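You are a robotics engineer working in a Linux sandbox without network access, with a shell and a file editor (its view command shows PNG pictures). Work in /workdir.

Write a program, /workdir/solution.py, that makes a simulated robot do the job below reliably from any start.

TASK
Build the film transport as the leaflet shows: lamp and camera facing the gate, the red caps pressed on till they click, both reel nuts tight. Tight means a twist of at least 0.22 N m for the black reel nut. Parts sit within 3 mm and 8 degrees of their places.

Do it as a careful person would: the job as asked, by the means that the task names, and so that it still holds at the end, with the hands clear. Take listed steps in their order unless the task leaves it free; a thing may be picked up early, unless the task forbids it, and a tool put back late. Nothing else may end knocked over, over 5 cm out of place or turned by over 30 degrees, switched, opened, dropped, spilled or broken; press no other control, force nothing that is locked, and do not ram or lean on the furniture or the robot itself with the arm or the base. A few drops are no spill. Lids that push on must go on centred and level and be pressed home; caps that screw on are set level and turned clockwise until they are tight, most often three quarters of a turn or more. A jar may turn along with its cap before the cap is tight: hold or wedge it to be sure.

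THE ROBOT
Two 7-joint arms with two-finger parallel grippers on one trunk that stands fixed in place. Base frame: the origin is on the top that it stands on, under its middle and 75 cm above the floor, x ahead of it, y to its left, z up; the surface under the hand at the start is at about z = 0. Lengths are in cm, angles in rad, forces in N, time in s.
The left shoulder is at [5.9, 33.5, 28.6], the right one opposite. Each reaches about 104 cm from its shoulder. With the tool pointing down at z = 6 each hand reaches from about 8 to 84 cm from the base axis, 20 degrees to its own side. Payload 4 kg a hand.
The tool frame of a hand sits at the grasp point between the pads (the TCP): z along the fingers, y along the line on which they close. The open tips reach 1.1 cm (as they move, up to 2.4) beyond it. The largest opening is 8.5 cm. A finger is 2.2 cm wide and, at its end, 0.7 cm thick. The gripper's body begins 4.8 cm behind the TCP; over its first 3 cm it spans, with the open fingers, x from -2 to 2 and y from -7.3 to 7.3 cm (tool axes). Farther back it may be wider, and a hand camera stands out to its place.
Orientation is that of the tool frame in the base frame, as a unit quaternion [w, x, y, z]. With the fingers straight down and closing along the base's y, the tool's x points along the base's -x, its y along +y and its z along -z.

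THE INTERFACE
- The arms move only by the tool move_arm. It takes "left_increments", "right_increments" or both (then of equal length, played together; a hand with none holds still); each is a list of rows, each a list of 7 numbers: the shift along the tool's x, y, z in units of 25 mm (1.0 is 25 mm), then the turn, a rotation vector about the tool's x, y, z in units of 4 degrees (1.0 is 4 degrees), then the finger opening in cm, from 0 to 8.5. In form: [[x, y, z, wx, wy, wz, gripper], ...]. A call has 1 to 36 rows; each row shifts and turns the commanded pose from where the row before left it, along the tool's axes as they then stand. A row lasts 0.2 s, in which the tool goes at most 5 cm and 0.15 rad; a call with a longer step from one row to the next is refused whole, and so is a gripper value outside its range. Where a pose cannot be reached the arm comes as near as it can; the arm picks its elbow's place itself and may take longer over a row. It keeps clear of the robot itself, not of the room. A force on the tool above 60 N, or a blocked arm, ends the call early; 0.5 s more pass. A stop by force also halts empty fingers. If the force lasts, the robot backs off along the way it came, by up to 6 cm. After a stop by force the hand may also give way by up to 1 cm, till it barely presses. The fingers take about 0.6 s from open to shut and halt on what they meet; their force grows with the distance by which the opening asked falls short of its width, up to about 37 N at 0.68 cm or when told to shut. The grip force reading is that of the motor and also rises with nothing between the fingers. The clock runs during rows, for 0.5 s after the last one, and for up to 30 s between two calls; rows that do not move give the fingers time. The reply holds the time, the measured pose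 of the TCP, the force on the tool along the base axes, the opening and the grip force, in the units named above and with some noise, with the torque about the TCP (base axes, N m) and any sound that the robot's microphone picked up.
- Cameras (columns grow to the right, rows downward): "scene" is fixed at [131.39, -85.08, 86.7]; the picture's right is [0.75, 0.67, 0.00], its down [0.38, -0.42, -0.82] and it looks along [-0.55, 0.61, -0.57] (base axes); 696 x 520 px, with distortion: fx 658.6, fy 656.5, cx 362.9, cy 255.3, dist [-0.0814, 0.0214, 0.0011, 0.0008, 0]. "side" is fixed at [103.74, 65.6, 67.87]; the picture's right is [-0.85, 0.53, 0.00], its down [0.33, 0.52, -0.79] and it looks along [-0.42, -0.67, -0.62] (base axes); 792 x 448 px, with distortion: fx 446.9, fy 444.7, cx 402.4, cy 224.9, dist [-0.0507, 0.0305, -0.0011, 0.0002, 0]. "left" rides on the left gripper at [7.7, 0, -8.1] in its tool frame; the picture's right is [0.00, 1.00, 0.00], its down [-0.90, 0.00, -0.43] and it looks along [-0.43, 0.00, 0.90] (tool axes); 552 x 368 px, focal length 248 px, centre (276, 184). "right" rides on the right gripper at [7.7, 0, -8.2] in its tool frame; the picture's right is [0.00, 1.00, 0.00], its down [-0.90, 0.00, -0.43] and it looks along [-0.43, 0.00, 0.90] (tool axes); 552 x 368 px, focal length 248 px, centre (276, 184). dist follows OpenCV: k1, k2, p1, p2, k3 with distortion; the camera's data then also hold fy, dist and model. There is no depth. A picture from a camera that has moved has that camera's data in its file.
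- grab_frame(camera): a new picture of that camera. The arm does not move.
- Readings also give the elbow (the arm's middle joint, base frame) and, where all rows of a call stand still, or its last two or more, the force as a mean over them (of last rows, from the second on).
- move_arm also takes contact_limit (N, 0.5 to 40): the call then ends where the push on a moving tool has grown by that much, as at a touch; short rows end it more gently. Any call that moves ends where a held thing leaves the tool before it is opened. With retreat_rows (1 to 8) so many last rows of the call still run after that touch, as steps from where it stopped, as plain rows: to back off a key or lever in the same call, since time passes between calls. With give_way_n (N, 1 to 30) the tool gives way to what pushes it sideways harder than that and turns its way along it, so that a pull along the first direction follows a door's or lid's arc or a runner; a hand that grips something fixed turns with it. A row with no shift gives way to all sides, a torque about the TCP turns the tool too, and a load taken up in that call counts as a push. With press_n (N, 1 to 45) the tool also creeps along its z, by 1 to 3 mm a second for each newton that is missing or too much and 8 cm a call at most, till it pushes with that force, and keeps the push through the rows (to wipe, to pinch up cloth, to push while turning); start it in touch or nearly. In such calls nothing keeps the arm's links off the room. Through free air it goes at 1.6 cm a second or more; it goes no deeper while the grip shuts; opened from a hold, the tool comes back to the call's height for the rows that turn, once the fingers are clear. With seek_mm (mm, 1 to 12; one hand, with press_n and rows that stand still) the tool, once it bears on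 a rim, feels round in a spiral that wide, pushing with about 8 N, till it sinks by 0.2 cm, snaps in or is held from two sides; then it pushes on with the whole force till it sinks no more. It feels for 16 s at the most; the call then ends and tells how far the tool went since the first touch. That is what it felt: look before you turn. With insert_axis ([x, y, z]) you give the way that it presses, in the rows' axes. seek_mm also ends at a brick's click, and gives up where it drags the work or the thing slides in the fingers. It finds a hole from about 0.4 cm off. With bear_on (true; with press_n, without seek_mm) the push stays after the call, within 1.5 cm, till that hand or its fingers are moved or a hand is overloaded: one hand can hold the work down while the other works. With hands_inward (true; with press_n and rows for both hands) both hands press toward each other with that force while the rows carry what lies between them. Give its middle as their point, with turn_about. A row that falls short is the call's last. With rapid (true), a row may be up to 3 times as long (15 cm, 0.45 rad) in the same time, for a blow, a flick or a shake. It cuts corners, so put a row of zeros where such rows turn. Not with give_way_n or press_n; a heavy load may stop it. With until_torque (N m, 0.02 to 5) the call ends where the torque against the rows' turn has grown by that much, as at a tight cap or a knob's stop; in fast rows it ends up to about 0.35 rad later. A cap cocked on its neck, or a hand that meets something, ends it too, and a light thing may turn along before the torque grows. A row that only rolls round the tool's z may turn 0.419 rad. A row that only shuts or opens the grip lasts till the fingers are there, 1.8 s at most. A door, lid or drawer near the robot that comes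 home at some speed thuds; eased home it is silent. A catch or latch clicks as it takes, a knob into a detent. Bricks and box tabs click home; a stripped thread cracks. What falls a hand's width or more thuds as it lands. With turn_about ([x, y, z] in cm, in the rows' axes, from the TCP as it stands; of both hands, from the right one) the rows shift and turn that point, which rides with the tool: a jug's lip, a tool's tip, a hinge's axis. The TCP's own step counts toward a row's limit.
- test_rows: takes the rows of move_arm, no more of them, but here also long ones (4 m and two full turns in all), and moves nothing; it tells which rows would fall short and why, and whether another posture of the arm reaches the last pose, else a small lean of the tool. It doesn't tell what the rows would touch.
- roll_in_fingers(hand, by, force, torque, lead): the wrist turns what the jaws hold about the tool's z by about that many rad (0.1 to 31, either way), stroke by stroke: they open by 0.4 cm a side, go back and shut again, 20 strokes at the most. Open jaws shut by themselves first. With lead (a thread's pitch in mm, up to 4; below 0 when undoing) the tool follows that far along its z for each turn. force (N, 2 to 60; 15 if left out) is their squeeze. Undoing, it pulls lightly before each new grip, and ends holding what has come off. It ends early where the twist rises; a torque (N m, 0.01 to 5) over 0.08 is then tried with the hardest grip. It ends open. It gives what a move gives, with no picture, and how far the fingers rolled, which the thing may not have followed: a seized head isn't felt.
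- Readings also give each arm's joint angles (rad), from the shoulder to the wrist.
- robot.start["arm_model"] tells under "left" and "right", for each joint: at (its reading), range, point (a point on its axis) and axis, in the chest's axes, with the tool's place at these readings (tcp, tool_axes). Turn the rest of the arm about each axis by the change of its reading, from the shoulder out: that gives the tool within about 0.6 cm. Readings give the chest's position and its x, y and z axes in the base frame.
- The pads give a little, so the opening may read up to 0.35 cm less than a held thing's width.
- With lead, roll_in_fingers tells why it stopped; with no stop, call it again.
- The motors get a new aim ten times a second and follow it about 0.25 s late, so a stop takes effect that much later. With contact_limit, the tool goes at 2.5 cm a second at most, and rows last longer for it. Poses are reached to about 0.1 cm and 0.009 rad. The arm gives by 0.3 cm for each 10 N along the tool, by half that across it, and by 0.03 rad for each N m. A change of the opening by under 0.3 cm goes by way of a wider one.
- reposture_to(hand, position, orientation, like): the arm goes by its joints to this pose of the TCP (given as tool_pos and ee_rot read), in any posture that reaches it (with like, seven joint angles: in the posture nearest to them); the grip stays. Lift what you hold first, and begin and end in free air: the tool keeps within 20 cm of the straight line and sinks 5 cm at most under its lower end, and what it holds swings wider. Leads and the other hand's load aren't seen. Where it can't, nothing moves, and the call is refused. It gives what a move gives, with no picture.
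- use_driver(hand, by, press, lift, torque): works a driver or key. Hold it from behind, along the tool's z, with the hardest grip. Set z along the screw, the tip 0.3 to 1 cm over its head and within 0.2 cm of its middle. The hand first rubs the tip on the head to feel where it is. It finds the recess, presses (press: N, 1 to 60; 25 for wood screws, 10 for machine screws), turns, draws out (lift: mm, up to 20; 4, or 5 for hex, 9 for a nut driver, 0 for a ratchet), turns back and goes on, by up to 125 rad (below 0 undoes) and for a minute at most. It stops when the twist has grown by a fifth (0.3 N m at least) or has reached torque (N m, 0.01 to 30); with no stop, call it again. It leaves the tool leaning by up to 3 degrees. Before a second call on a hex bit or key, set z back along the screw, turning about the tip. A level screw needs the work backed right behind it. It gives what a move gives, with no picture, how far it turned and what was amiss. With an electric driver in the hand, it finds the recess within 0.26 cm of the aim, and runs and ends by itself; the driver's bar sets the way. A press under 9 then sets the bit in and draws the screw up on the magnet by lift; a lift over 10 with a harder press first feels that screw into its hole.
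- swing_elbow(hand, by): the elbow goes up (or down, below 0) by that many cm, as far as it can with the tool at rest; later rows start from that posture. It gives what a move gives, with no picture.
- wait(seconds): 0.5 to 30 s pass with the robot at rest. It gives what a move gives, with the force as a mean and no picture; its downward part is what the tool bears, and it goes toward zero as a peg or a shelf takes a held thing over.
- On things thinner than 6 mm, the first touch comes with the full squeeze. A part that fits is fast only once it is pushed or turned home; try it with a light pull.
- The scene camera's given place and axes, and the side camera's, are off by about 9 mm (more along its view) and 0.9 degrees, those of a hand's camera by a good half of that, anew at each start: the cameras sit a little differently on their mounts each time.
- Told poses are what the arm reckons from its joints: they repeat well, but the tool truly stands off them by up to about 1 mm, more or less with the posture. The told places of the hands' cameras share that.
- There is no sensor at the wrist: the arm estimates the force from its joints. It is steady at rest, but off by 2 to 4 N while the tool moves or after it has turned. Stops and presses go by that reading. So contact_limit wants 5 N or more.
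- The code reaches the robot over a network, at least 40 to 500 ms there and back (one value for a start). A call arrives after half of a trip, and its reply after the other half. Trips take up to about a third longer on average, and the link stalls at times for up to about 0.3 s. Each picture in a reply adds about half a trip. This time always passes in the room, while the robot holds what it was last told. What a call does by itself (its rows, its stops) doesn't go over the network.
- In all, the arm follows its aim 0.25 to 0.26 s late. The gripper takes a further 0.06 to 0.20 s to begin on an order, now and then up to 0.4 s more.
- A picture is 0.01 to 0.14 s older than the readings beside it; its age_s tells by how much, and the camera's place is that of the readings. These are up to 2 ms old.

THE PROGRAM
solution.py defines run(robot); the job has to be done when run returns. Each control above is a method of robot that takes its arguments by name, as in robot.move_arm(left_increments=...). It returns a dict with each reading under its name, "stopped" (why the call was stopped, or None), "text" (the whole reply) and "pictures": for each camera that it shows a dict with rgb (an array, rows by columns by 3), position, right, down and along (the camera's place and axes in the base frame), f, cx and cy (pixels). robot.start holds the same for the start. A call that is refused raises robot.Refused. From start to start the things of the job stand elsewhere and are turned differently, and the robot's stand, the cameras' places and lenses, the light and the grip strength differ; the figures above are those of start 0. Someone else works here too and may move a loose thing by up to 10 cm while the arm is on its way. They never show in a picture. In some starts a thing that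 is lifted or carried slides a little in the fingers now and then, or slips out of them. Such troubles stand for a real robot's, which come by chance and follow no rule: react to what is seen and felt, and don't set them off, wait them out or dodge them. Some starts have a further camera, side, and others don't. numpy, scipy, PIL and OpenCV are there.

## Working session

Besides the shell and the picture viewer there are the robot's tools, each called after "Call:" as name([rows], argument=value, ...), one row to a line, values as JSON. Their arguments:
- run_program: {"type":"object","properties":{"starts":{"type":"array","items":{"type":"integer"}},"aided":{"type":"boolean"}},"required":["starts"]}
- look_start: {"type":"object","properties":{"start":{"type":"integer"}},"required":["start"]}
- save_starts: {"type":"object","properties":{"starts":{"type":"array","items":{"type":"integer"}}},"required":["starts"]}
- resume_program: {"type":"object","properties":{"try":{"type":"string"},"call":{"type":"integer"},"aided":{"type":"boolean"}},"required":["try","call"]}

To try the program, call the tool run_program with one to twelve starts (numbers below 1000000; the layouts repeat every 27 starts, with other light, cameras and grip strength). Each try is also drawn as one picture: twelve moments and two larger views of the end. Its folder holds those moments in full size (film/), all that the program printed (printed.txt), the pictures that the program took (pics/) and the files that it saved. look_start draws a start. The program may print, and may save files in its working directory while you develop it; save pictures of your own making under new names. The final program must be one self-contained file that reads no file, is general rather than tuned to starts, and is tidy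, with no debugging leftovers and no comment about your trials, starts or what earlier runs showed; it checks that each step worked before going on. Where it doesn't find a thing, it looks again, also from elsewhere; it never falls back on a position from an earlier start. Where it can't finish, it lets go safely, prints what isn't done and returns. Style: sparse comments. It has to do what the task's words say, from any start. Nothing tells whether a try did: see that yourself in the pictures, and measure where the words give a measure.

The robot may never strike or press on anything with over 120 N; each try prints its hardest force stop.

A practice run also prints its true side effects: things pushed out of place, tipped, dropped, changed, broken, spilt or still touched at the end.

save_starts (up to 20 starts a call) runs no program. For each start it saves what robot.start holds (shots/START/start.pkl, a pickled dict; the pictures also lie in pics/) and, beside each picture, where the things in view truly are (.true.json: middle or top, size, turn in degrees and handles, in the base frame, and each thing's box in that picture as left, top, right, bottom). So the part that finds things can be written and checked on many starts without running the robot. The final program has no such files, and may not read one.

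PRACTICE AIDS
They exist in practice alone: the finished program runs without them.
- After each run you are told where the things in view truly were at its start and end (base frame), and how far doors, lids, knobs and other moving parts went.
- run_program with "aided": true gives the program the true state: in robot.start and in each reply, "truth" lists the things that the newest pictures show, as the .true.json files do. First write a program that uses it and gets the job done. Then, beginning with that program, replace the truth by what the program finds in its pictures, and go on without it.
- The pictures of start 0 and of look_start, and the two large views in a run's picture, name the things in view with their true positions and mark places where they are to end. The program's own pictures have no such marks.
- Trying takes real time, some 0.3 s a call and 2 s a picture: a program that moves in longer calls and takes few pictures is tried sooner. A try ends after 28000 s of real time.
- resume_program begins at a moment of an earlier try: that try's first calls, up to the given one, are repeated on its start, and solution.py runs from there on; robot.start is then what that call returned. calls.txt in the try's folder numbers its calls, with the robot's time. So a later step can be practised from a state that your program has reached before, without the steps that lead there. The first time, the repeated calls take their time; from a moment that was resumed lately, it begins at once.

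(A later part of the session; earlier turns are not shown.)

```bash
cd /workdir && cat src/d_parts.py src/e_arm.py
```

```text
# ---------------------------------------------------------------- finding the parts

HUES = {"red": (1, 12, 0.42), "orange": (22, 9, 0.5), "yellow": (48, 13, 0.45), "green": (135, 25, 0.28),
        "teal": (180, 15, 0.27), "blue": (220, 15, 0.28), "purple": (272, 25, 0.2)}
GREYS = {"black": (0.68, 0.48), "pale": (0.85, 1.2), "dull": (1.2, 0.85), "metal": (0.35, 0.55)}
TWINS = {WHITE_ROLLER: SPROCKET, SPROCKET: WHITE_ROLLER}
RESTING = springs((0.5, 0.5, 0.005), (0.001, 0.001, 0.3))
LOOSE = springs(0.5, 0.3)


def tint(colours, name):
    hue, saturation, value = np.moveaxis(colours, -1, 0)
    if name in GREYS:
        return ramp(saturation, 0.35, 0.25) * ramp(value, *GREYS[name])
    middle, width, least = HUES[name]
    return ramp(abs((hue - middle + 180) % 360 - 180), width + 3, width - 3) * ramp(saturation - least, -0.06, 0.06)


def edge_matches(view, shape, T, reach, blockers):
    """The shape's edge points that a view shows, how their shift tells in it, their offsets and weights."""
    points, shown = shape.outline(moved(inverse(T), view.eye))
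    points = moved(T, points)
    shown[shown] = view.shows(points[shown], blockers)
    uv, normals = view.across(points[shown], turned(T, shape.tangents[shown]))
    return (points[shown], view.pull(points[shown], normals), *nearest_peaks(view.edge_strength, uv, normals, reach))


def in_the_way(bodies, view, shape, T):
    return [body for body in bodies if body.between(view.eye, T[:3, 3], shape.size)]


def fit_shape(views, shape, guess, stiffness, bodies=(), reaches=(0.4, 0.3, 0.2, 0.15), start=None):
    """The pose near the guess at which the shape's edges lie on those of the pictures."""
    T = guess if start is None else start
    blockers = [in_the_way(bodies, view, shape, guess) for view in views]
    for reach in reaches:
        found = [edge_matches(view, shape, T, max(2, reach * view.scale(T[:3, 3])), b) for view, b in zip(views, blockers)]
        points, g, offsets, weights = (np.concatenate(a) for a in zip(*found))
        T = nudged(T, robust_step(np.c_[g, np.cross(points - T[:3, 3], g)], offsets, 0.15 * weights, 0.3 + 3 * reach,
                                  stiffness, difference(T, guess)))
    return T


class Evidence:
    """What pictures say of a shape at a pose. `quality` runs from 0 to 1; `weight` tells rival poses apart."""

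    def __init__(self, views, shape, T, bodies=()):
        shown, borne, tints = np.zeros(6), np.zeros(6), [[0]]
        for view in views:
            blockers, scale = in_the_way(bodies, view, shape, T), view.scale(T[:3, 3])
            points, g, offsets, weights = edge_matches(view, shape, T, max(2.5, 0.2 * scale), blockers)
            offsets = offsets - g @ robust_step(g, offsets, weights, 1, np.eye(3) / 0.05 ** 2, np.zeros(3))
            outward = g * np.sign(np.sum(g * (points - T[:3, 3]), 1))[:, None] @ views[0].pose[:3, :3]
            sector = np.round(np.arctan2(outward[:, 1], outward[:, 0]) / rad(60)).astype(int) % 6
            shown += np.bincount(sector, None, 6)
            borne += np.bincount(sector, np.sqrt(weights) * np.exp(-(offsets / (0.6 + 0.05 * scale)) ** 2), 6)
            for colour, spots in shape.patches:
                spots = moved(T, spots[~shape.hides(spots, moved(inverse(T), view.eye))])
                tints.append(tint(view.colours(spots[view.shows(spots, blockers)]), colour))
        self.colour = np.concatenate(tints).mean()
        self.quality = np.exp(np.log((borne + 0.1) / (shown + 1)).mean()) * min(1, 0.2 + 2 * self.colour)
        if shape.patches[0][0] in HUES:
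            self.quality += 0.2 * self.colour
        self.present = self.quality > 0.28 or (self.colour > 0.6 and shape.patches[0][0] in (*HUES, "black"))
        self.weight = borne.sum() - shown.sum() * (0.65 - 0.45 * self.colour)


def best_shifts(views, shape, poses, shifts):
    """Slides each pose by each shift over the pictures' edges; gives each pose at its best, the best first."""
    scores = np.zeros((len(poses), len(shifts)))
    centre = poses[:, :3, 3].mean(0)
    for view in views:
        field = blur(edge_field(view)[..., :2], 0.14 * view.scale(centre))
        slides = np.float32(view.project(centre + shifts) - view.project(centre))[:, None]
        points, shown = shape.outline((inverse(poses) @ np.r_[view.eye, 1])[:, :3])
        uv, normals = view.across(moved(poses, points), turned(poses, shape.tangents))
        colour, spots = shape.patches[0]
        tinted, spots = tint(view.colours(), colour), view.project(moved(poses, spots[::len(spots) // 40 + 1]))
        for i, keep in enumerate(shown):
            scores[i] += 3 * sample(tinted, np.float32(spots[i]) + slides).mean(1)
            nx, ny = normals[i, keep].T
            found = sample(field, np.float32(uv[i, keep]) + slides).reshape(len(shifts), -1)
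            scores[i] += found @ np.c_[nx * nx - ny * ny, 2 * nx * ny].ravel() / np.sqrt(keep.sum())
    return shifted(poses, shifts[scores.argmax(1)])[np.argsort(-scores.max(1))]


def share_shown(view, kind, point, blockers):
    return view.shows(point + np.array([X, Y, -X, -Y, Z / 2, 0 * Z]) * kind.shape.size * 0.8, blockers).mean()


def rest_turns(kind):
    return [rot(rad(np.r_[rest, 0.0])) for rest in kind.rests]


def standing(kind, xy, rotation, level):
    return pose((*xy, level - (kind.shape.skin @ rotation[2]).min()), rotation)


@dataclass(eq=False)
class Part(Body):
    kind: Kind
    views: list
    resting: bool
    place: Place = None
    studied: bool = False
    confirmed: bool = False

    @property
    def tilt(self):
        return min(angle((self.pose @ likeness)[:3, 2], Z) for likeness in self.kind.likenesses)


def tell_ends(cap, views):
    """Turns a cap's pose over if need be; the end with the hole is dark in the middle."""
    facing = [unit(view.eye - cap.position) @ cap.pose[:3, 2] * share_shown(view, CAP, cap.position, ()) for view in views]
    best, ring = np.argmax(np.abs(facing)), CAP.shape.solids[0].ring(0.4)
    middle, rim = (views[best].colours(moved(cap.pose, radius * ring + np.sign(facing[best]) * 0.7 * Z))[:, 2]
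                   for radius in (0.17, 0.6))
    trace(1, "ends", round(facing[best], 2), round(middle.min() / np.median(rim), 2), view=views[best], shape=CAP.shape, T=cap.pose)
    if (middle.min() < 0.75 * np.median(rim)) == (facing[best] > 0):
        cap.pose = cap.pose @ pose(rotation=rot(np.pi * X))


class Bench:
    """What is known of the deck and of the parts around and on it."""

    def __init__(self, deck):
        self.deck, self.parts, self.gone = deck, [], []

    def fixtures(self):
        return [Body(shape, self.deck @ T) for shape, T in FIXTURES]

    def bodies(self, *but):
        return self.fixtures() + [part for part in self.parts if part not in but]

    def loose(self, *kinds):
        return [part for part in self.parts if not part.place and part.kind in (kinds or KINDS)]

    def forget(self, part):
        self.parts.remove(part)
        self.gone.append(part)

    def move_deck(self, deck):
        for part in self.parts:
            if part.place:
                part.pose = deck @ inverse(self.deck) @ part.pose
        self.deck = deck

    def level(self, points):
        local = moved(inverse(self.deck), points * (1, 1, 0) + 0.5 * Z)
        return np.select([DECK.distance(local) < 0, MAT.distance(local) < 0], [DECK_TOP, MAT_TOP], 0.0)

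    def supports(self, kind, point):
        """The levels on which a part near a point may rest, each with the tilt that it would have there."""
        around = turned(self.deck, np.array([X, Y, -X, -Y]))
        levels = self.level(point + around * (kind.shape.size + 1))
        found = [(level, np.eye(3)) for level in set(levels)]
        if self.level(point) == DECK_TOP:
            found += [(DECK_TOP + height, np.eye(3)) for height in (-1, 1, 2, 3, 4)]
        for way, level in zip(around, levels):
            if level < self.level(point - way * (kind.shape.size + 1)):
                found += [(level, rot(np.cross(Z, way) * rad(tilt))) for tilt in (11, 24, 37, 50)]
        return found

    def settle(self, kind, T):
        """The pose flat on a level that T is close to, if there is one."""
        for likeness, rest in itertools.product(kind.likenesses, rest_turns(kind)):
            up = likeness[:3, :3] @ rest[2]
            if kind.round:
                up = np.r_[unit(T[2, :2]) * np.linalg.norm(up[:2]), up[2]]
            tilt = swing(T[:3, :3] @ up, Z)
            for level in (0, MAT_TOP, DECK_TOP):
                flat = standing(kind, T[:2, 3], rot(tilt) @ T[:3, :3], level)
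                if np.linalg.norm(tilt) < 0.04 + 0.16 / kind.shape.size and abs(flat[2, 3] - T[2, 3]) < 0.28:
                    return flat

    def refine(self, kind, T, views, bodies):
        T = fit_shape(views, kind.shape, T, LOOSE, bodies)
        flat = self.settle(kind, T)
        T = fit_shape(views, kind.shape, *((T, LOOSE) if flat is None else (flat, RESTING)), bodies, (0.2, 0.15))
        return Part(kind.shape, T, kind, views, flat is not None)

    def locate(self, kind, point, views, bodies):
        """The likeliest part of this kind near a point, and the evidence for it."""
        worth = [share_shown(view, kind, point, bodies[:2]) ** 3 * view.scale(point) * unit(view.eye - point)[2]
                 for view in views]
        views = [views[i] for i in np.argsort(worth)[::-1][:4] if worth[i] > 0.2 * max(worth)]
        if not views:
            return None
        poses = []
        for (level, tilt), rest in itertools.product(self.supports(kind, point), rest_turns(kind)):
            yaws = [0] if kind.round and abs(rest[2, 2]) > 0.99 else rad(np.arange(0, 360, 15))
            for yaw in yaws:
                T = standing(kind, point[:2], tilt @ rot(Z * yaw) @ rest, level)
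                poses.append(shifted(T, -turned(T, kind.shape.solids[0].centre) * (1, 1, 0)))
        shifts = np.array(list(itertools.product(covering(1.5, 0.3), covering(1.5, 0.3), [0])))
        poses = best_shifts(views[:3], kind.shape, np.array(poses), shifts)[:4 if kind.round else 10]
        parts = [self.refine(kind, T, views, bodies) for T in poses]
        return max(((part, Evidence(views, kind.shape, part.pose, bodies)) for part in parts), key=lambda f: f[1].weight)

    def missing(self, kind):
        return kind.count - sum(part.kind is kind for part in self.parts)

    def cues(self, views, kinds):
        """A grid over the table, and for each kind a map of where the pictures hint at it."""
        grid = np.stack(np.meshgrid(np.arange(22, 86, 0.25), np.arange(-66, 62, 0.25), [0], indexing="ij"), -1)[:, :, 0]
        local = moved(inverse(self.deck), grid) - Z
        on_table = (TABLE.distance(local) < 0.5) & (LABEL.distance(local) > 0)
        grid[..., 2] = self.level(grid) + 1.3
        total, cues = np.zeros(on_table.shape), {kind: np.zeros(on_table.shape) for kind in kinds}
        for view in views:
            shown = on_table & view.shows(grid) & (unit(view.eye - grid)[..., 2] > 0.5)
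            shown[shown] = view.shows(grid[shown], self.fixtures()[:2])
            weight = unit(view.eye - grid[shown])[:, 2] ** 8
            colours, field = view.colours(grid[shown]), sample(blur(edge_field(view), 5), view.project(grid[shown]))
            curved = 4 * (field[:, 2] - np.linalg.norm(field[:, :2], axis=1))
            total[shown] += weight
            for kind in kinds:
                cues[kind][shown] += weight * (tint(colours, kind.colour) if kind.colour in (*HUES, "black") else curved)
        return grid, {kind: cue / (total + 1e-6) for kind, cue in cues.items()}

    def search(self, views, *former):
        """Adds the missing parts that these views show, trying also where some were before."""
        grid, cues = self.cues(views, [kind for kind in KINDS if self.missing(kind)])
        for kind, cue in cues.items():
            for body in self.bodies()[1:]:
                hinted = cue > 0.05
                cue[hinted] *= np.all([body.distance(grid[hinted] + z * Z) > 0.35 for z in (-1.1, 0, 1.5)], 0)
            cue = blur(cue, min(0.6 * kind.width, 2))
            found = [self.locate(kind, moved(part.pose, kind.shape.solids[0].centre), views, self.bodies())
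                     for part in former if part.kind is kind]
            for _ in range(self.missing(kind) + (2 if kind.colour in HUES else 7)):
                if cue.max() < 0.12:
                    break
                point = grid[np.unravel_index(cue.argmax(), cue.shape)]
                cue[np.linalg.norm((grid - point)[..., :2], axis=-1) < 0.8 * kind.width] = 0
                found.append(self.locate(kind, point, views, self.bodies()))
                trace(2, "try", kind.name, point, found[-1] and (found[-1][0].position, round(found[-1][1].quality, 2), round(found[-1][1].colour, 2)))
            for part, evidence in sorted(filter(None, found), key=lambda f: -f[1].quality):
                if self.missing(kind) and evidence.quality > 0.4 and self.plausible(part, evidence):
                    self.parts.append(part)
                    trace(1, "found", kind.name, part.position, round(np.degrees(part.tilt)), round(evidence.quality, 2), part=part, evidence=evidence)

    def plausible(self, part, evidence):
        skin = moved(part.pose, part.shape.skin * 0.7)
        deck, leaflet, *_ = self.fixtures()
        solid = [Body(deck.shape, shifted(deck.pose, -Z)), leaflet] + self.parts
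        if any((body.distance(skin) < 0).mean() > 0.1 + 0.1 * (body.shape is PLATTER.shape) for body in solid):
            return False
        for other in self.parts:
            apart = [np.linalg.norm(view.project(part.position) - view.project(other.position)) / view.scale(part.position)
                     for view in part.views]
            if other.kind is part.kind and np.median(apart) < 0.4 * part.kind.width:
                return False
        if part.kind in TWINS and self.missing(TWINS[part.kind]):
            return (Evidence(part.views, WHITE_ROLLER.shape, part.pose).colour > 0.33) == (part.kind is WHITE_ROLLER)
        return True

    def follow(self, view, point):
        """Checks the loose parts near a point against a new view, and forgets those that have gone."""
        for part in self.loose():
            others = self.bodies(part)
            if np.linalg.norm(part.position - point) > 16 or share_shown(view, part.kind, part.position, others) < 0.8:
                continue
            stiffness = RESTING if part.resting else springs((0.5, 0.5, 0.02), (0.01, 0.01, 0.03))
            T = fit_shape([view], part.shape, part.pose, stiffness, others)
            evidence = Evidence([view], part.shape, T, others)
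            trace(2, "follow", part.kind.name, T[:3, 3] - part.position, round(evidence.quality, 2), round(evidence.colour, 2))
            if not (evidence.present or part.confirmed):
                self.forget(part)
                trace(1, "lost", part.kind.name, part.position, round(evidence.quality, 2), round(evidence.colour, 2))
            elif evidence.quality > 0.3 and np.linalg.norm(part.position - point) < 7:
                part.pose = T

    def follow_deck(self, view, *others):
        """Finds the deck anew by its marks and the parts on it, for it may slide. Tells whether the view shows it."""
        bodies = self.bodies()[2:] + list(others)
        fitted = [part for part in self.parts if part.place]
        for guess, reaches in ((self.deck, (0.45, 0.3, 0.2, 0.15, 0.1)), (None, (1.2, 0.9, 0.6, 0.4, 0.3, 0.2, 0.15, 0.1))):
            deck = guess = spot_deck(view) if guess is None else guess
            for reach in np.maximum(np.array(reaches) * min(view.scale(deck[:3, 3] + DECK_TOP * Z), 20), 2):
                slide = deck @ inverse(self.deck)
                points, uv, normals, weights = deck_matches(view, deck, reach, bodies)
                points, marks = moved(deck, points), len(points)
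                found = [(points, view.pull(points, normals), np.sum((uv - view.project(points)) * normals, 1), weights)]
                for part in fitted:
                    blockers = in_the_way(self.bodies(part) + list(others), view, part.shape, part.pose)
                    *match, weights = edge_matches(view, part.shape, slide @ part.pose, reach, blockers)
                    found.append((*match, 0.3 * weights))
                points, g, offsets, weights = (np.concatenate(a) for a in zip(*found))
                deck = nudged(deck, robust_step(np.c_[g, np.cross(points - deck[:3, 3], g)], offsets, weights, reach / 3,
                                                springs((0.5, 0.5, 1e-4), (1e-5, 1e-5, 0.02)), difference(deck, guess)))
            agreeing = (weights > 0.1) & (np.abs(offsets) < 1)
            trace(1, "deck", difference(deck, self.deck)[[0, 1, 5]] * (1, 1, 57), marks, round(agreeing[:marks].mean(), 2), len(agreeing), round(agreeing.mean(), 2))
            if agreeing.sum() > max(20, 0.4 * len(agreeing)):
                self.move_deck(deck)
                return True
        return False


# ---------------------------------------------------------------- the arms

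DOWN = np.diag([1.0, -1, -1])
OPEN = 8.5
UPPER_ARM, FOREARM, HAND_LENGTH = 42.08, 31.43, 30.95
LEAST_BEND = 0.2


class Setback(Exception):
    """A step did not work."""


def lean_and_yaw(rotation):
    x, z = rotation[..., 0], rotation[..., 2]
    level = x - (z - Z) * (x[..., 2] / (z[..., 2] - 1 - 1e-9))[..., None]
    return swing(-Z, z), np.arctan2(level[..., 1], level[..., 0])


def hand_pose(position, yaw=0.0, lean=np.zeros(3)):
    return pose(position, rot(lean) @ rot(Z * yaw) @ DOWN)


class Arm:
    """One arm. `aim` mirrors the commanded pose, from which the robot counts its rows."""

    def __init__(self, robot, name, side):
        self.robot, self.name, self.side, self.reply = robot, name, side, robot.start
        self.shoulder = np.array([5.9, 33.5 * side, 28.6])
        self.home = hand_pose((47, 41 * side, 28))
        self.aim, self.opening, self.heard, self.stopped = self.tool, OPEN, "", None
        self.misses = [np.zeros(3)]
        self.camera = Camera(inverse(self.tool) @ told_pose(self.picture()))

    def read(self, key):
        return np.array(self.reply[f"{self.name}_{key}"], float)

    @property
    def tool(self):
        return pose(self.read("tool_pos"), Rotation.from_quat(np.roll(self.read("ee_rot"), -1)).as_matrix())

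    @property
    def width(self):
        return float(self.read("grip_width"))

    def picture(self):
        return self.robot.grab_frame(camera=self.name)["pictures"][self.name]

    def look(self):
        return View(self.picture(), self.camera, self.width)

    def bearing(self, T):
        out = T[..., :3, 3] - self.shoulder
        return np.arctan2(out[..., 1], out[..., 0])

    def roll(self, T):
        return wrap(lean_and_yaw(T[..., :3, :3])[1] - self.bearing(T))

    def joints(self, T, swivel=0.0):
        """Where elbow and wrist are for a tool pose, with the elbow swung this far from its highest."""
        wrist = T[..., :3, 3] - HAND_LENGTH * T[..., :3, 2]
        span, out = np.linalg.norm(wrist - self.shoulder, axis=-1, keepdims=True), unit(wrist - self.shoulder)
        along = np.minimum((span ** 2 + UPPER_ARM ** 2 - FOREARM ** 2) / (2 * span), UPPER_ARM)
        up = unit(Z - out * out[..., 2:])
        aside = np.sqrt(UPPER_ARM ** 2 - along ** 2) * (up * np.cos(swivel) + np.cross(out, up) * np.sin(swivel))
        return self.shoulder + along * out + aside, wrist

    def posture(self, T):
        """The joint angles for tool poses, with the elbow up and the forearm twisted least."""
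        elbow, wrist = self.joints(T)
        upper, fore, hinge = elbow - self.shoulder, unit(wrist - elbow), unit(np.cross(Z, wrist - self.shoulder))
        R = np.stack([np.cross(hinge, fore), hinge, fore], -2) @ T[..., :3, :3]
        way = np.sign(R[..., 0, 2])
        pan, twist, turn = self.side * np.arctan2([hinge[..., 0], way * R[..., 1, 2], -way * R[..., 2, 1]],
                                                  [hinge[..., 1], way * R[..., 0, 2], way * R[..., 2, 0]])
        return np.stack([pan, angle(upper, Z), 0 * pan, angle(upper, fore), twist, way * angle(R[..., 2], Z), turn], -1)

    def strain(self, T):
        """How awkward tool poses are for the arm; infinite out of reach."""
        T = shifted(T, np.maximum(13 - T[..., 2, 3:], 0) * Z)
        wrist, lean = self.joints(T)[1], angle(T[..., :3, 2], -Z)
        span, (twist, bend, turn) = np.linalg.norm(wrist - self.shoulder, axis=-1), self.posture(T).T[4:]
        cost = (lean / 0.45) ** 2 + lean + 0.5 * (turn / 2.5) ** 2 + 2 * ramp(span, 66, 71)
        cost += ramp(np.abs(bend), 0.25, 0) + ramp(bend * np.cos(twist), 0.35, LEAST_BEND)
        able = (lean < 1) & (np.abs(turn) < 2.95) & (span < 71) & (span > 27) & (bend < 1.95) & (wrist[..., 0] > 20)
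        return np.where(able, cost, np.inf)

    def over(self, position, roll=0.0):
        """A pose at a position that leans out only as far as the reach asks for."""
        bearing = self.bearing(pose(position))
        poses = [hand_pose(position, bearing + roll, rot(Z * bearing) @ -Y * rad(lean)) for lean in range(-15, 50, 5)]
        return min(poses[::-1], key=self.strain)

    def line(self, a, b, step=4.5, arc=0.13):
        """Poses from a to b that turn the way round which the wrist allows."""
        (lean_a, yaw_a), (lean_b, yaw_b) = lean_and_yaw(a[:3, :3]), lean_and_yaw(b[:3, :3])
        turn = self.roll(b) - self.roll(a) + self.bearing(b) - self.bearing(a)
        if abs(wrap(turn)) < 0.25:
            turn = wrap(turn)
        count = max(np.linalg.norm((b - a)[:3, 3]) / step, np.hypot(turn, np.linalg.norm(lean_b - lean_a)) / arc)
        return [hand_pose(a[:3, 3] + t * (b - a)[:3, 3], yaw_a + t * turn, lean_a + t * (lean_b - lean_a))
                for t in np.linspace(0, 1, int(count) + 2)[1:]]

    def rows(self, poses):
        steps = [inverse(a) @ b for a, b in zip([self.aim] + poses, poses)]
        rows = [np.r_[s[:3, 3] / 2.5, rotvec(s[:3, :3]) / rad(4), self.opening].round(6).tolist() for s in steps]
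        return {f"{self.name}_increments": rows}

    def call(self, control, **arguments):
        try:
            self.reply = getattr(self.robot, control)(**arguments)
        except self.robot.Refused as refusal:
            raise Setback(f"the robot refused a move ({refusal})") from refusal
        self.heard += " ".join(line for line in self.reply["text"].splitlines() if line.startswith("heard"))
        trace(2, control, arm=self, arguments=arguments)
        self.stopped = self.reply["stopped"] or ("out of reach" if "out of reach" in self.reply["text"] else None)
        return self.stopped

    def play(self, poses, **options):
        """Sends the tool through the poses, a row for each. Returns why it stopped, if it did."""
        for start in range(0, len(poses), 36):
            batch = poses[start:start + 36]
            stopped = self.call("move_arm", **self.rows(batch), **options)
            self.aim = self.tool if stopped or "press_n" in options else batch[-1]
            if stopped:
                return stopped

    def go(self, *targets, step=4.5, **options):
        return self.play([T for a, b in zip((self.aim,) + targets, targets) for T in self.line(a, b, step)], **options)

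    def fly(self, *targets):
        """Moves through free air and comes to rest at the last target."""
        for _ in range(3):
            poses = [T for a, b in zip((self.aim,) + targets, targets) for T in self.line(a, b)]
            stopped = self.play(poses + poses[-1:] * 2)
            if stopped:
                raise Setback(f"the {self.name} arm stopped: {stopped}")
            error = difference(self.tool, self.aim)
            if not self.lift_elbow() and np.linalg.norm(error[:3]) < 0.17 and np.linalg.norm(error[3:]) < 0.016:
                self.aim = nudged(self.aim, 0.4 * error)
                return
            trace(1, "resync", error)
            self.aim, targets = self.tool, (shifted(targets[-1], 0.4 * Z), targets[-1])
        if np.linalg.norm(error[:3]) > 0.35 or np.linalg.norm(error[3:]) > 0.04:
            raise Setback(f"the {self.name} arm falls short")

    def reposture(self, T):
        quaternion = np.roll(Rotation.from_matrix(T[:3, :3]).as_quat(), 1)
        self.call("reposture_to", hand=self.name, position=T[:3, 3].tolist(), orientation=quaternion.tolist(),
                  like=self.posture(T).tolist())
        self.aim = self.tool

    def follow(self, route):
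        """Flies along a route. Where the wrist would flip over or run out of turn, the arm goes by its joints, higher up."""
        angles = np.r_[[self.read("joint angles")], self.posture(np.array(route))]
        jumps, bends = np.abs(np.diff(angles, axis=0)).max(1), angles[1:, 5] * np.cos(angles[1:, 4])
        rough = np.flatnonzero((jumps > 1.3) | (bends < LEAST_BEND))
        if len(rough) and len(route) > 3:
            first, last = max(rough[0] - 1, 0), min(rough[-1] + 2, len(route) - 1)
            trace(1, "hop", first, last, len(route), angles[0].round(1), angles[1].round(1), angles[-1].round(1))
            self.fly(*route[1:first], shifted(route[first], 5 * Z))
            for T in route[last:first:-8][::-1]:
                self.reposture(shifted(T, 5 * Z))
            route = route[last - 1:]
        self.fly(*route[1:])

    def lift_elbow(self):
        """Takes the elbow back up once it has drifted aside. Tells whether it rose."""
        height = self.read("elbow")[2]
        sag = self.joints(self.tool)[0][2] - height
        if sag > 2.5:
            self.call("swing_elbow", hand=self.name, by=float(sag))
            trace(1, "elbow", round(sag, 1), round(self.read("elbow")[2] - height, 1), self.read("joint angles").round(1), difference(self.tool, self.aim))
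        return self.read("elbow")[2] > height + 0.5

    def reaches(self, T):
        above = shifted(T, max(14 - T[2, 3], 0) * Z)
        text = self.robot.test_rows(**self.rows(self.line(self.aim, above, 12, 0.4) + [T]))["text"]
        trace(2 - ("short" in text), "reach", self.name, T[:3, 3], T[:3, 2], text[:200])
        return "short" not in text or "another posture of the arm reaches" in text

    def grip(self, opening):
        self.opening = float(min(opening, OPEN))
        self.play([self.aim])

    def press(self, force, **options):
        self.play([self.aim] * 4, press_n=force, **options)

    def feel_down(self, force):
        self.press(force, seek_mm=4, insert_axis=(-self.aim[2, :3]).tolist())

    def unwind(self):
        """Brings the arm, well clear of everything, into the posture in which its wrist turns freely both ways."""
        for goal in ((*self.aim[:2, 3], max(self.aim[2, 3], 20)), (50, 35 * self.side, 34)):
            self.go(pose(goal, self.aim[:3, :3]))
        self.reposture(hand_pose((50, 37 * self.side, 32)))
        self.fly(self.home)
```

```bash
cd /workdir && cat src/b_model.py xtrace.py
```

```text
# ---------------------------------------------------------------- the kit and the gripper
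# The deck's frame lies on the table under the deck's middle, with x pointing away from the leaflet.

MAT_TOP, DECK_TOP = 1.1, 4.1
CORNER_PIN, INNER_PIN, SPINDLE = np.array([6.6, 12.7]), np.array([4.19, 7.05]), np.array([-4.37, 9.87])
POCKETS = {"camera": (-6.47, 1.74, 1.74), "gate": (2.78, 1.14, 2.44), "lamp": (7.41, 1.34, 1.74)}
POCKET_FLOOR = DECK_TOP - 1
DECK_COLOUR = np.array([180, 170, 152])
FILM_PATH = np.array([(-3.91, 12.46), (6.39, 14.2), (7.91, 13.5), (7.91, 11.88), (2.68, 8.35), (2.17, 7.04),
                      (2.79, 2.54)])

TABLE = box((-60, 21.5), (-100, 50), (-3, 0))
MAT = box((-33.3, 18.4), 34, (-1, MAT_TOP))
LABEL = box((-35, -28), (-35, -20), (-3, 0))
DECK = box(9.5, 15, (0, DECK_TOP))
POSTS = [drum(radius, DECK_TOP, DECK_TOP + height, at=at * (1, side)) for side in (-1, 1)
         for at, radius, height in ((CORNER_PIN, 0.4, 3.9), (INNER_PIN, 0.4, 3.9), (INNER_PIN, 0.7, 1.0),
                                    (SPINDLE, 0.4, 4.35), (SPINDLE, 1.3, 0.9))]
POCKET_RIMS = [box((x - half_x, x + half_x), half_y, (DECK_TOP, DECK_TOP)) for x, half_x, half_y in POCKETS.values()]
LEAFLET = box((-0.4, 0), 21, (0, 30.5))
LEAFLET_POSE = pose((-13.8, 0, MAT_TOP), rot(-Y * rad(30)))
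LEAFLET_STAND = box((-33.3, -13.8), 21, (0, MAT_TOP + 0.3))
FIXTURES = [(Shape(DECK, step=0.6), np.eye(4)), (Shape(LEAFLET, step=0.6), LEAFLET_POSE), (Shape(*POSTS), np.eye(4)),
            (Shape(LEAFLET_STAND, step=0.6), np.eye(4))]


def tip_reach(opening):
    """How far the fingertips stand beyond the TCP; they swing on a linkage."""
    return np.sqrt(5.75 ** 2 - (opening / 2 - 0.57) ** 2) - 3.28


def finger_solids(opening, wider=0.0):
    """The room that pads, links and palm take up from one opening to a wider one; the pads come first."""
    tip, gap = tip_reach(opening), opening / 2
    links = ((1.1, gap, gap + 0.75, (tip - 3.75, tip)),
             (0.9, gap + 0.75, gap + 1.45, (tip - 3.75, tip - 1.2)),
             (1.95, gap + 0.1, gap + 3.0, (tip - 5.8, tip - 3.75)),
             (1.95, gap / 2, gap / 3 + 6.3, (-8.5, tip - 5.8)))
    return [box(half_x, (side * inner, side * (outer + wider / 2)), z) for half_x, inner, outer, z in links
            for side in (-1, 1)] + [box(2, 3, (-8.5, -4.4))]


HAND_BODY = Shape(box(3.9, 4.4, (-14, -6.3)), drum(4.8, -35, -14), box((3.9, 10.5), 2.6, (-12.5, -6.6)), step=1.2)


@dataclass(eq=False)
class Kind:
    """A sort of part. Its frame is at the middle of its body, with z up as it is fitted and y along a lens.

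    `holds` are the boxes that the pads may squeeze, each with the axis and a cost. `half_turn` is an axis about
    which it may be turned round unnoticed. `rests` are the turns about x and y, in degrees, at which it can lie.
    """
    name: str
    count: int
    shape: Shape
    holds: list
    half_turn: object = None
    rests: tuple = ((0, 0), (90, 0), (180, 0))

    def __post_init__(self):
        body = self.shape.solids[0]
        self.colour, self.round, self.width = body.colour, body.axis is not None, 2 * body.half[:2].min()
        self.likenesses = [np.eye(4)] + ([] if self.half_turn is None else [pose(rotation=rot(self.half_turn * np.pi))])


def round_holds(width, half):
    return [(box(0, width / 2, half), 1, 0), (box(0.35 * width, 0.35 * width, half), 2, 2)]


def sleeve(name, count, colour, radius, half, rings, width):
    marks = [drum(ring, z, z) for ring in rings for z in (-half, half)]
    shape = Shape(drum(radius, -half, half, colour), *marks, step=0.1 + 0.125 * radius)
    return Kind(name, count, shape, round_holds(width, half), X, ((0, 0), (90, 0)))


GATE = Kind("film gate", 1, Shape(box(2.4, 1.1, 2.3, "black"), box(1.61, 0.22, (2.3, 2.3)), box(2.4, 1.1, (-0.25, -0.25)),
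                                  *[box(0.5, (y, y), (0.42, 1.18)) for y in (-1.1, 1.1)], step=0.4),
            [(box(2.4, 1.1, 2.3), 1, 0.2), (box(2.4, 1.1, 2.3), 0, 0)], Z, Kind.rests + ((0, 90),))
PLATE = Kind("pressure plate", 1, Shape(box(1.19, 0.58, (0.7, 2.05), "orange"), box(1.56, 0.12, (-2.05, 0.7))),
             [(box(1.19, 0.58, (0.7, 2.05)), axis, 0) for axis in (0, 1)] + [(box(1.56, 0.12, (-0.4, 0.7)), 0, 3)],
             Z, ((0, 0), (80, 0), (180, 0), (0, 90)))
CAMERA = Kind("camera", 1, Shape(box(1.7, 1.7, 2.4, "purple"), barrel(1.05, 1.7, 5.2, 0.7), step=0.4),
              [(box(1.7, 1.7, 2.4), 0, 0), (box(0.7, (-1.7, 5.2), (0, 1.4)), 1, 3)],
              rests=Kind.rests + ((0, 90), (0, -90), (-31, 0)))
LAMP = Kind("lamp house", 1, Shape(box(1.7, 1.3, 2.3, "teal"), barrel(0.9, 1.3, 1.9, 0.8, "metal"),
                                   *[box((x - 0.11, x + 0.11), 0.95, (2.3, 2.3)) for x in (-1.13, 0, 1.13)], step=0.4),
            [(box(1.7, 1.3, 2.3), 0, 0), (box(0.6, (-1.3, 1.9), (0.2, 1.4)), 1, 2)],
            rests=Kind.rests + ((0, 90), (0, -90), (-75, 0)))
SPACER = sleeve("brass spacer", 2, "yellow", 0.8, 0.5, [0.44], 1.6)
WHITE_ROLLER = sleeve("white roller", 2, "pale", 1.27, 1, [0.43], 2.5)
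GREEN_ROLLER = sleeve("green roller", 1, "green", 1.8, 1, [0.9, 0.44], 3.56)
SPROCKET = sleeve("sprocket", 1, "dull", 1.36, 1, [0.44], 2.85)
BLUE_CORE = sleeve("blue core", 1, "blue", 2.5, 0.8, [2.27, 1.3], 4.97)
YELLOW_CORE = sleeve("yellow core", 1, "yellow", 2.5, 0.8, [2.27, 1.3], 4.97)
CAP = Kind("red cap", 4, Shape(drum(0.9, -0.7, 0.7, "red"), drum(0.33, -0.7, -0.7), step=0.2), round_holds(1.8, 0.7))
PLATTER = Kind("reel platter", 2, Shape(drum(4.6, -0.95, -0.65, "metal"), drum(1.22, -0.65, 0.95), drum(0.45, 0.95, 0.95),
                                        step=0.45), [(box(0, 1.22, (-0.65, 0.95)), 1, 0)], rests=((0, 0),))
NUT = Kind("reel nut", 2, Shape(drum(1.8, -0.3, 0.7, "black"), drum(1.45, -0.7, -0.3), drum(0.42, 0.7, 0.7),
                                drum(0.42, -0.7, -0.7)), [(box(0, 1.78, (-0.3, 0.7)), 1, 0)])
RACK = Kind("plate rack", 1, Shape(box(2.05, 0.7, 0.75, "black"), box(1.61, 0.22, (0.75, 0.75))), [], Z, ((0, 0), (90, 0)))
KINDS = (CAMERA, LAMP, BLUE_CORE, YELLOW_CORE, GREEN_ROLLER, PLATE, CAP, SPACER, GATE, PLATTER, NUT, RACK, WHITE_ROLLER,
         SPROCKET)


@dataclass(eq=False)
class Place:
    """Where a part belongs on the deck. It goes down by `entry` to get there; off centre, it snags `snag` short."""
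    kind: Kind
    pose: np.ndarray
    entry: float
    snag: float

    def __str__(self):
        return self.kind.name + ("", " on the left", " on the right")[int(np.sign(self.pose[1, 3]))]


def in_pocket(kind, pocket, height, yaw, entry=1.0):
    return Place(kind, pose((POCKETS[pocket][0], 0, POCKET_FLOOR + height), rot(Z * rad(yaw))), entry, entry)


def on_posts(left, right, at, height, entry, snag):
    return [Place(kind, pose((at[0], at[1] * side, DECK_TOP + height)), entry, snag) for kind, side in ((left, 1), (right, -1))]


THREAD_LENGTH, THREAD_PITCH = 0.78, 0.125
PLACES = [in_pocket(GATE, "gate", 2.3, 90),
          in_pocket(PLATE, "gate", 4.1, 90, 2.55),
          in_pocket(CAMERA, "camera", 2.4, -90),
          in_pocket(LAMP, "lamp", 2.3, 90),
          *on_posts(SPACER, SPACER, CORNER_PIN, 0.5, 3.9, 3.05),
          *on_posts(WHITE_ROLLER, WHITE_ROLLER, CORNER_PIN, 2, 2.9, 2.05),
          *on_posts(SPROCKET, GREEN_ROLLER, INNER_PIN, 2, 2.9, 2.05),
          *on_posts(CAP, CAP, INNER_PIN, 3.72, 0.85, 0.72),
          *on_posts(CAP, CAP, CORNER_PIN, 3.72, 0.85, 0.72),
          *on_posts(PLATTER, PLATTER, SPINDLE, 1.85, 3.45, 3.4),
          *on_posts(BLUE_CORE, YELLOW_CORE, SPINDLE, 2, 3.15, 1.56),
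          *on_posts(NUT, NUT, SPINDLE, 3.5 + THREAD_LENGTH, 0.8, 0.8)]




import os, pickle, time, re
np.set_printoptions(precision=2, suppress=True, linewidth=250, legacy="1.25") if np.__version__ >= "2" else np.set_printoptions(precision=2, suppress=True, linewidth=250)
_LOG, _ALL, _T0, _S = open("out.txt", "w"), open("all.txt", "w"), time.time(), {"t": 0, "n": 0, "truth": None, "pic": 0}
os.makedirs("dbg", exist_ok=True)
FAST, EXTRA = False, False
def _fast(job, nut, gripping):
    arm = job.arm; stroke = 5.2
    while nut.position[2] - nut.place.pose[2, 3] + THREAD_LENGTH > 0.2:
        arm.go(gripping(wrap(lean_and_yaw(arm.aim[:3, :3])[1] - arm.bearing(nut.pose))))
        arm.play(arm.line(arm.aim, gripping(stroke / 2), arc=0.4)); arm.grip(0)
        arm.play(arm.line(arm.aim, gripping(-stroke / 2), arc=0.4)); arm.grip(5.1)
        nut.pose = shifted(nut.pose, -stroke / (2 * np.pi) * THREAD_PITCH * Z)
    arm.play(arm.line(arm.aim, gripping(0), arc=0.4))
def _near(kind, T):
    c = moved(T, Y * {CAMERA: 1.75, LAMP: .3}.get(kind, 0))
    d = [(np.linalg.norm(c - t["centre"]), c - t["centre"], t["tilt"], t["yaw"]) for t in _S["truth"] or [] if t["name"] == _NAMES.get(kind.name)]
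    return min(d, key=lambda x: x[0])[1:] if d else ()
_NAMES = {"film gate": "film gate", "pressure plate": "pressure plate", "camera": "scanner camera", "lamp house": "lamp house", "brass spacer": "brass spacer", "white roller": "white guide roller", "green roller": "green cleaning roller", "sprocket": "film sprocket", "reel platter": "reel platter", "blue core": "blue film core", "yellow core": "yellow film core", "reel nut": "black reel nut"}
def _picture(self):
    r = self.robot.grab_frame(camera=self.name); _S["truth"] = r.get("truth"); _S["pic"] += 1
    _S.setdefault("widths", []).append((self.name, self.width, {k: v for k, v in r["pictures"][self.name].items() if k != "rgb"}, r.get("truth"))); pickle.dump(_S["widths"], open("widths.pkl", "wb"))
    return r["pictures"][self.name]
Arm.picture = _picture
def trace(level, *a, arm=None, arguments=None, view=None, shape=None, T=None, guess=None, check=None, camera=None, deck=None, **k):
    if arm:
        _S["t"] = arm.reply["time_s"]
        extra = [l for l in arm.reply["text"].split("\n") if not l.startswith(("left_", "right_", "time_s", "chest", "left joints", "right joints"))]
        a += (arm.name[0], {k: len(v) if "incr" in k else v for k, v in arguments.items() if k not in ("insert_axis", "like", "orientation")}, arm.tool[:3, 3], "F", arm.read("force"), "w", arm.width, "J", arm.read("joint angles").round(1), " ".join(extra)[:260])
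    if check: a += ("err", *_near(check.kind, check.pose)[:2], round(np.degrees(check.tilt)))
    if "held" in k: a += ("err", *_near(k["held"][0].kind, k["held"][1])[:2], round(np.degrees(angle(k["held"][1][:3, 2], Z))))
    if "fast" in k and FAST: _fast(*k["fast"])
    if "extra" in k:
        if not EXTRA: return
        k["extra"][0].call("roll_in_fingers", hand=k["extra"][0].name, by=2, force=30, torque=0.6, lead=1.25); a += (k["extra"][0].reply["text"][k["extra"][0].reply["text"].find("fingers rolled"):].replace("\n", "; "),)
    if "nut" in k and _S["truth"]: k["nut"][0].picture(); a += _near(NUT, k["nut"][1].pose)
    if "bench" in k:
        b, p, pl = k["bench"]; pickle.dump((b.deck, [(q.kind.name, q.pose, q.place and PLACES.index(q.place)) for q in b.parts], b.parts.index(p), PLACES.index(pl)), open(f"dbg/bench{_S['pic']:03d}.pkl", "wb"))
    if camera: pickle.dump((camera.camera.mount, camera.camera.correction, camera.camera.gains, deck), open(f"cam_{camera.name}.pkl", "wb"))
    if view:
        n = 200; uv = view.project(T[:3, 3]); s = n / 3.2 / shape.size / view.scale(T[:3, 3]); M = np.array([[s, 0, n / 2 - s * uv[0]], [0, s, n / 2 - s * uv[1]]])
        im = cv2.warpAffine(view.rgb[..., ::-1], M, (n, n), flags=cv2.INTER_CUBIC); p, vis = shape.outline(moved(inverse(T), view.eye))
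        for q in view.project(moved(T, p[vis])) * s + M[:, 2]: cv2.circle(im, (int(q[0] * 16), int(q[1] * 16)), 13, (255, 0, 255), -1, cv2.LINE_AA, 4)
        cv2.imwrite(f"dbg/{_S['pic']:03d}_{a[0][:2]}.png", im)
        pickle.dump((_S["pic"], [k.name for k in KINDS if k.shape is shape][0], T, guess), open(f"dbg/{_S['pic']:03d}_{a[0][:2]}.pkl", "wb"))
    line = re.sub(r" +", " ", f"[{_S['t']:.0f}|{(time.time() - _T0) / 60:.0f}m|p{_S['pic']}] " + " ".join(map(str, a))).replace("array", "")
    print(line, file=_ALL, flush=True)
    if level < 2: print(line, file=_LOG, flush=True)
```

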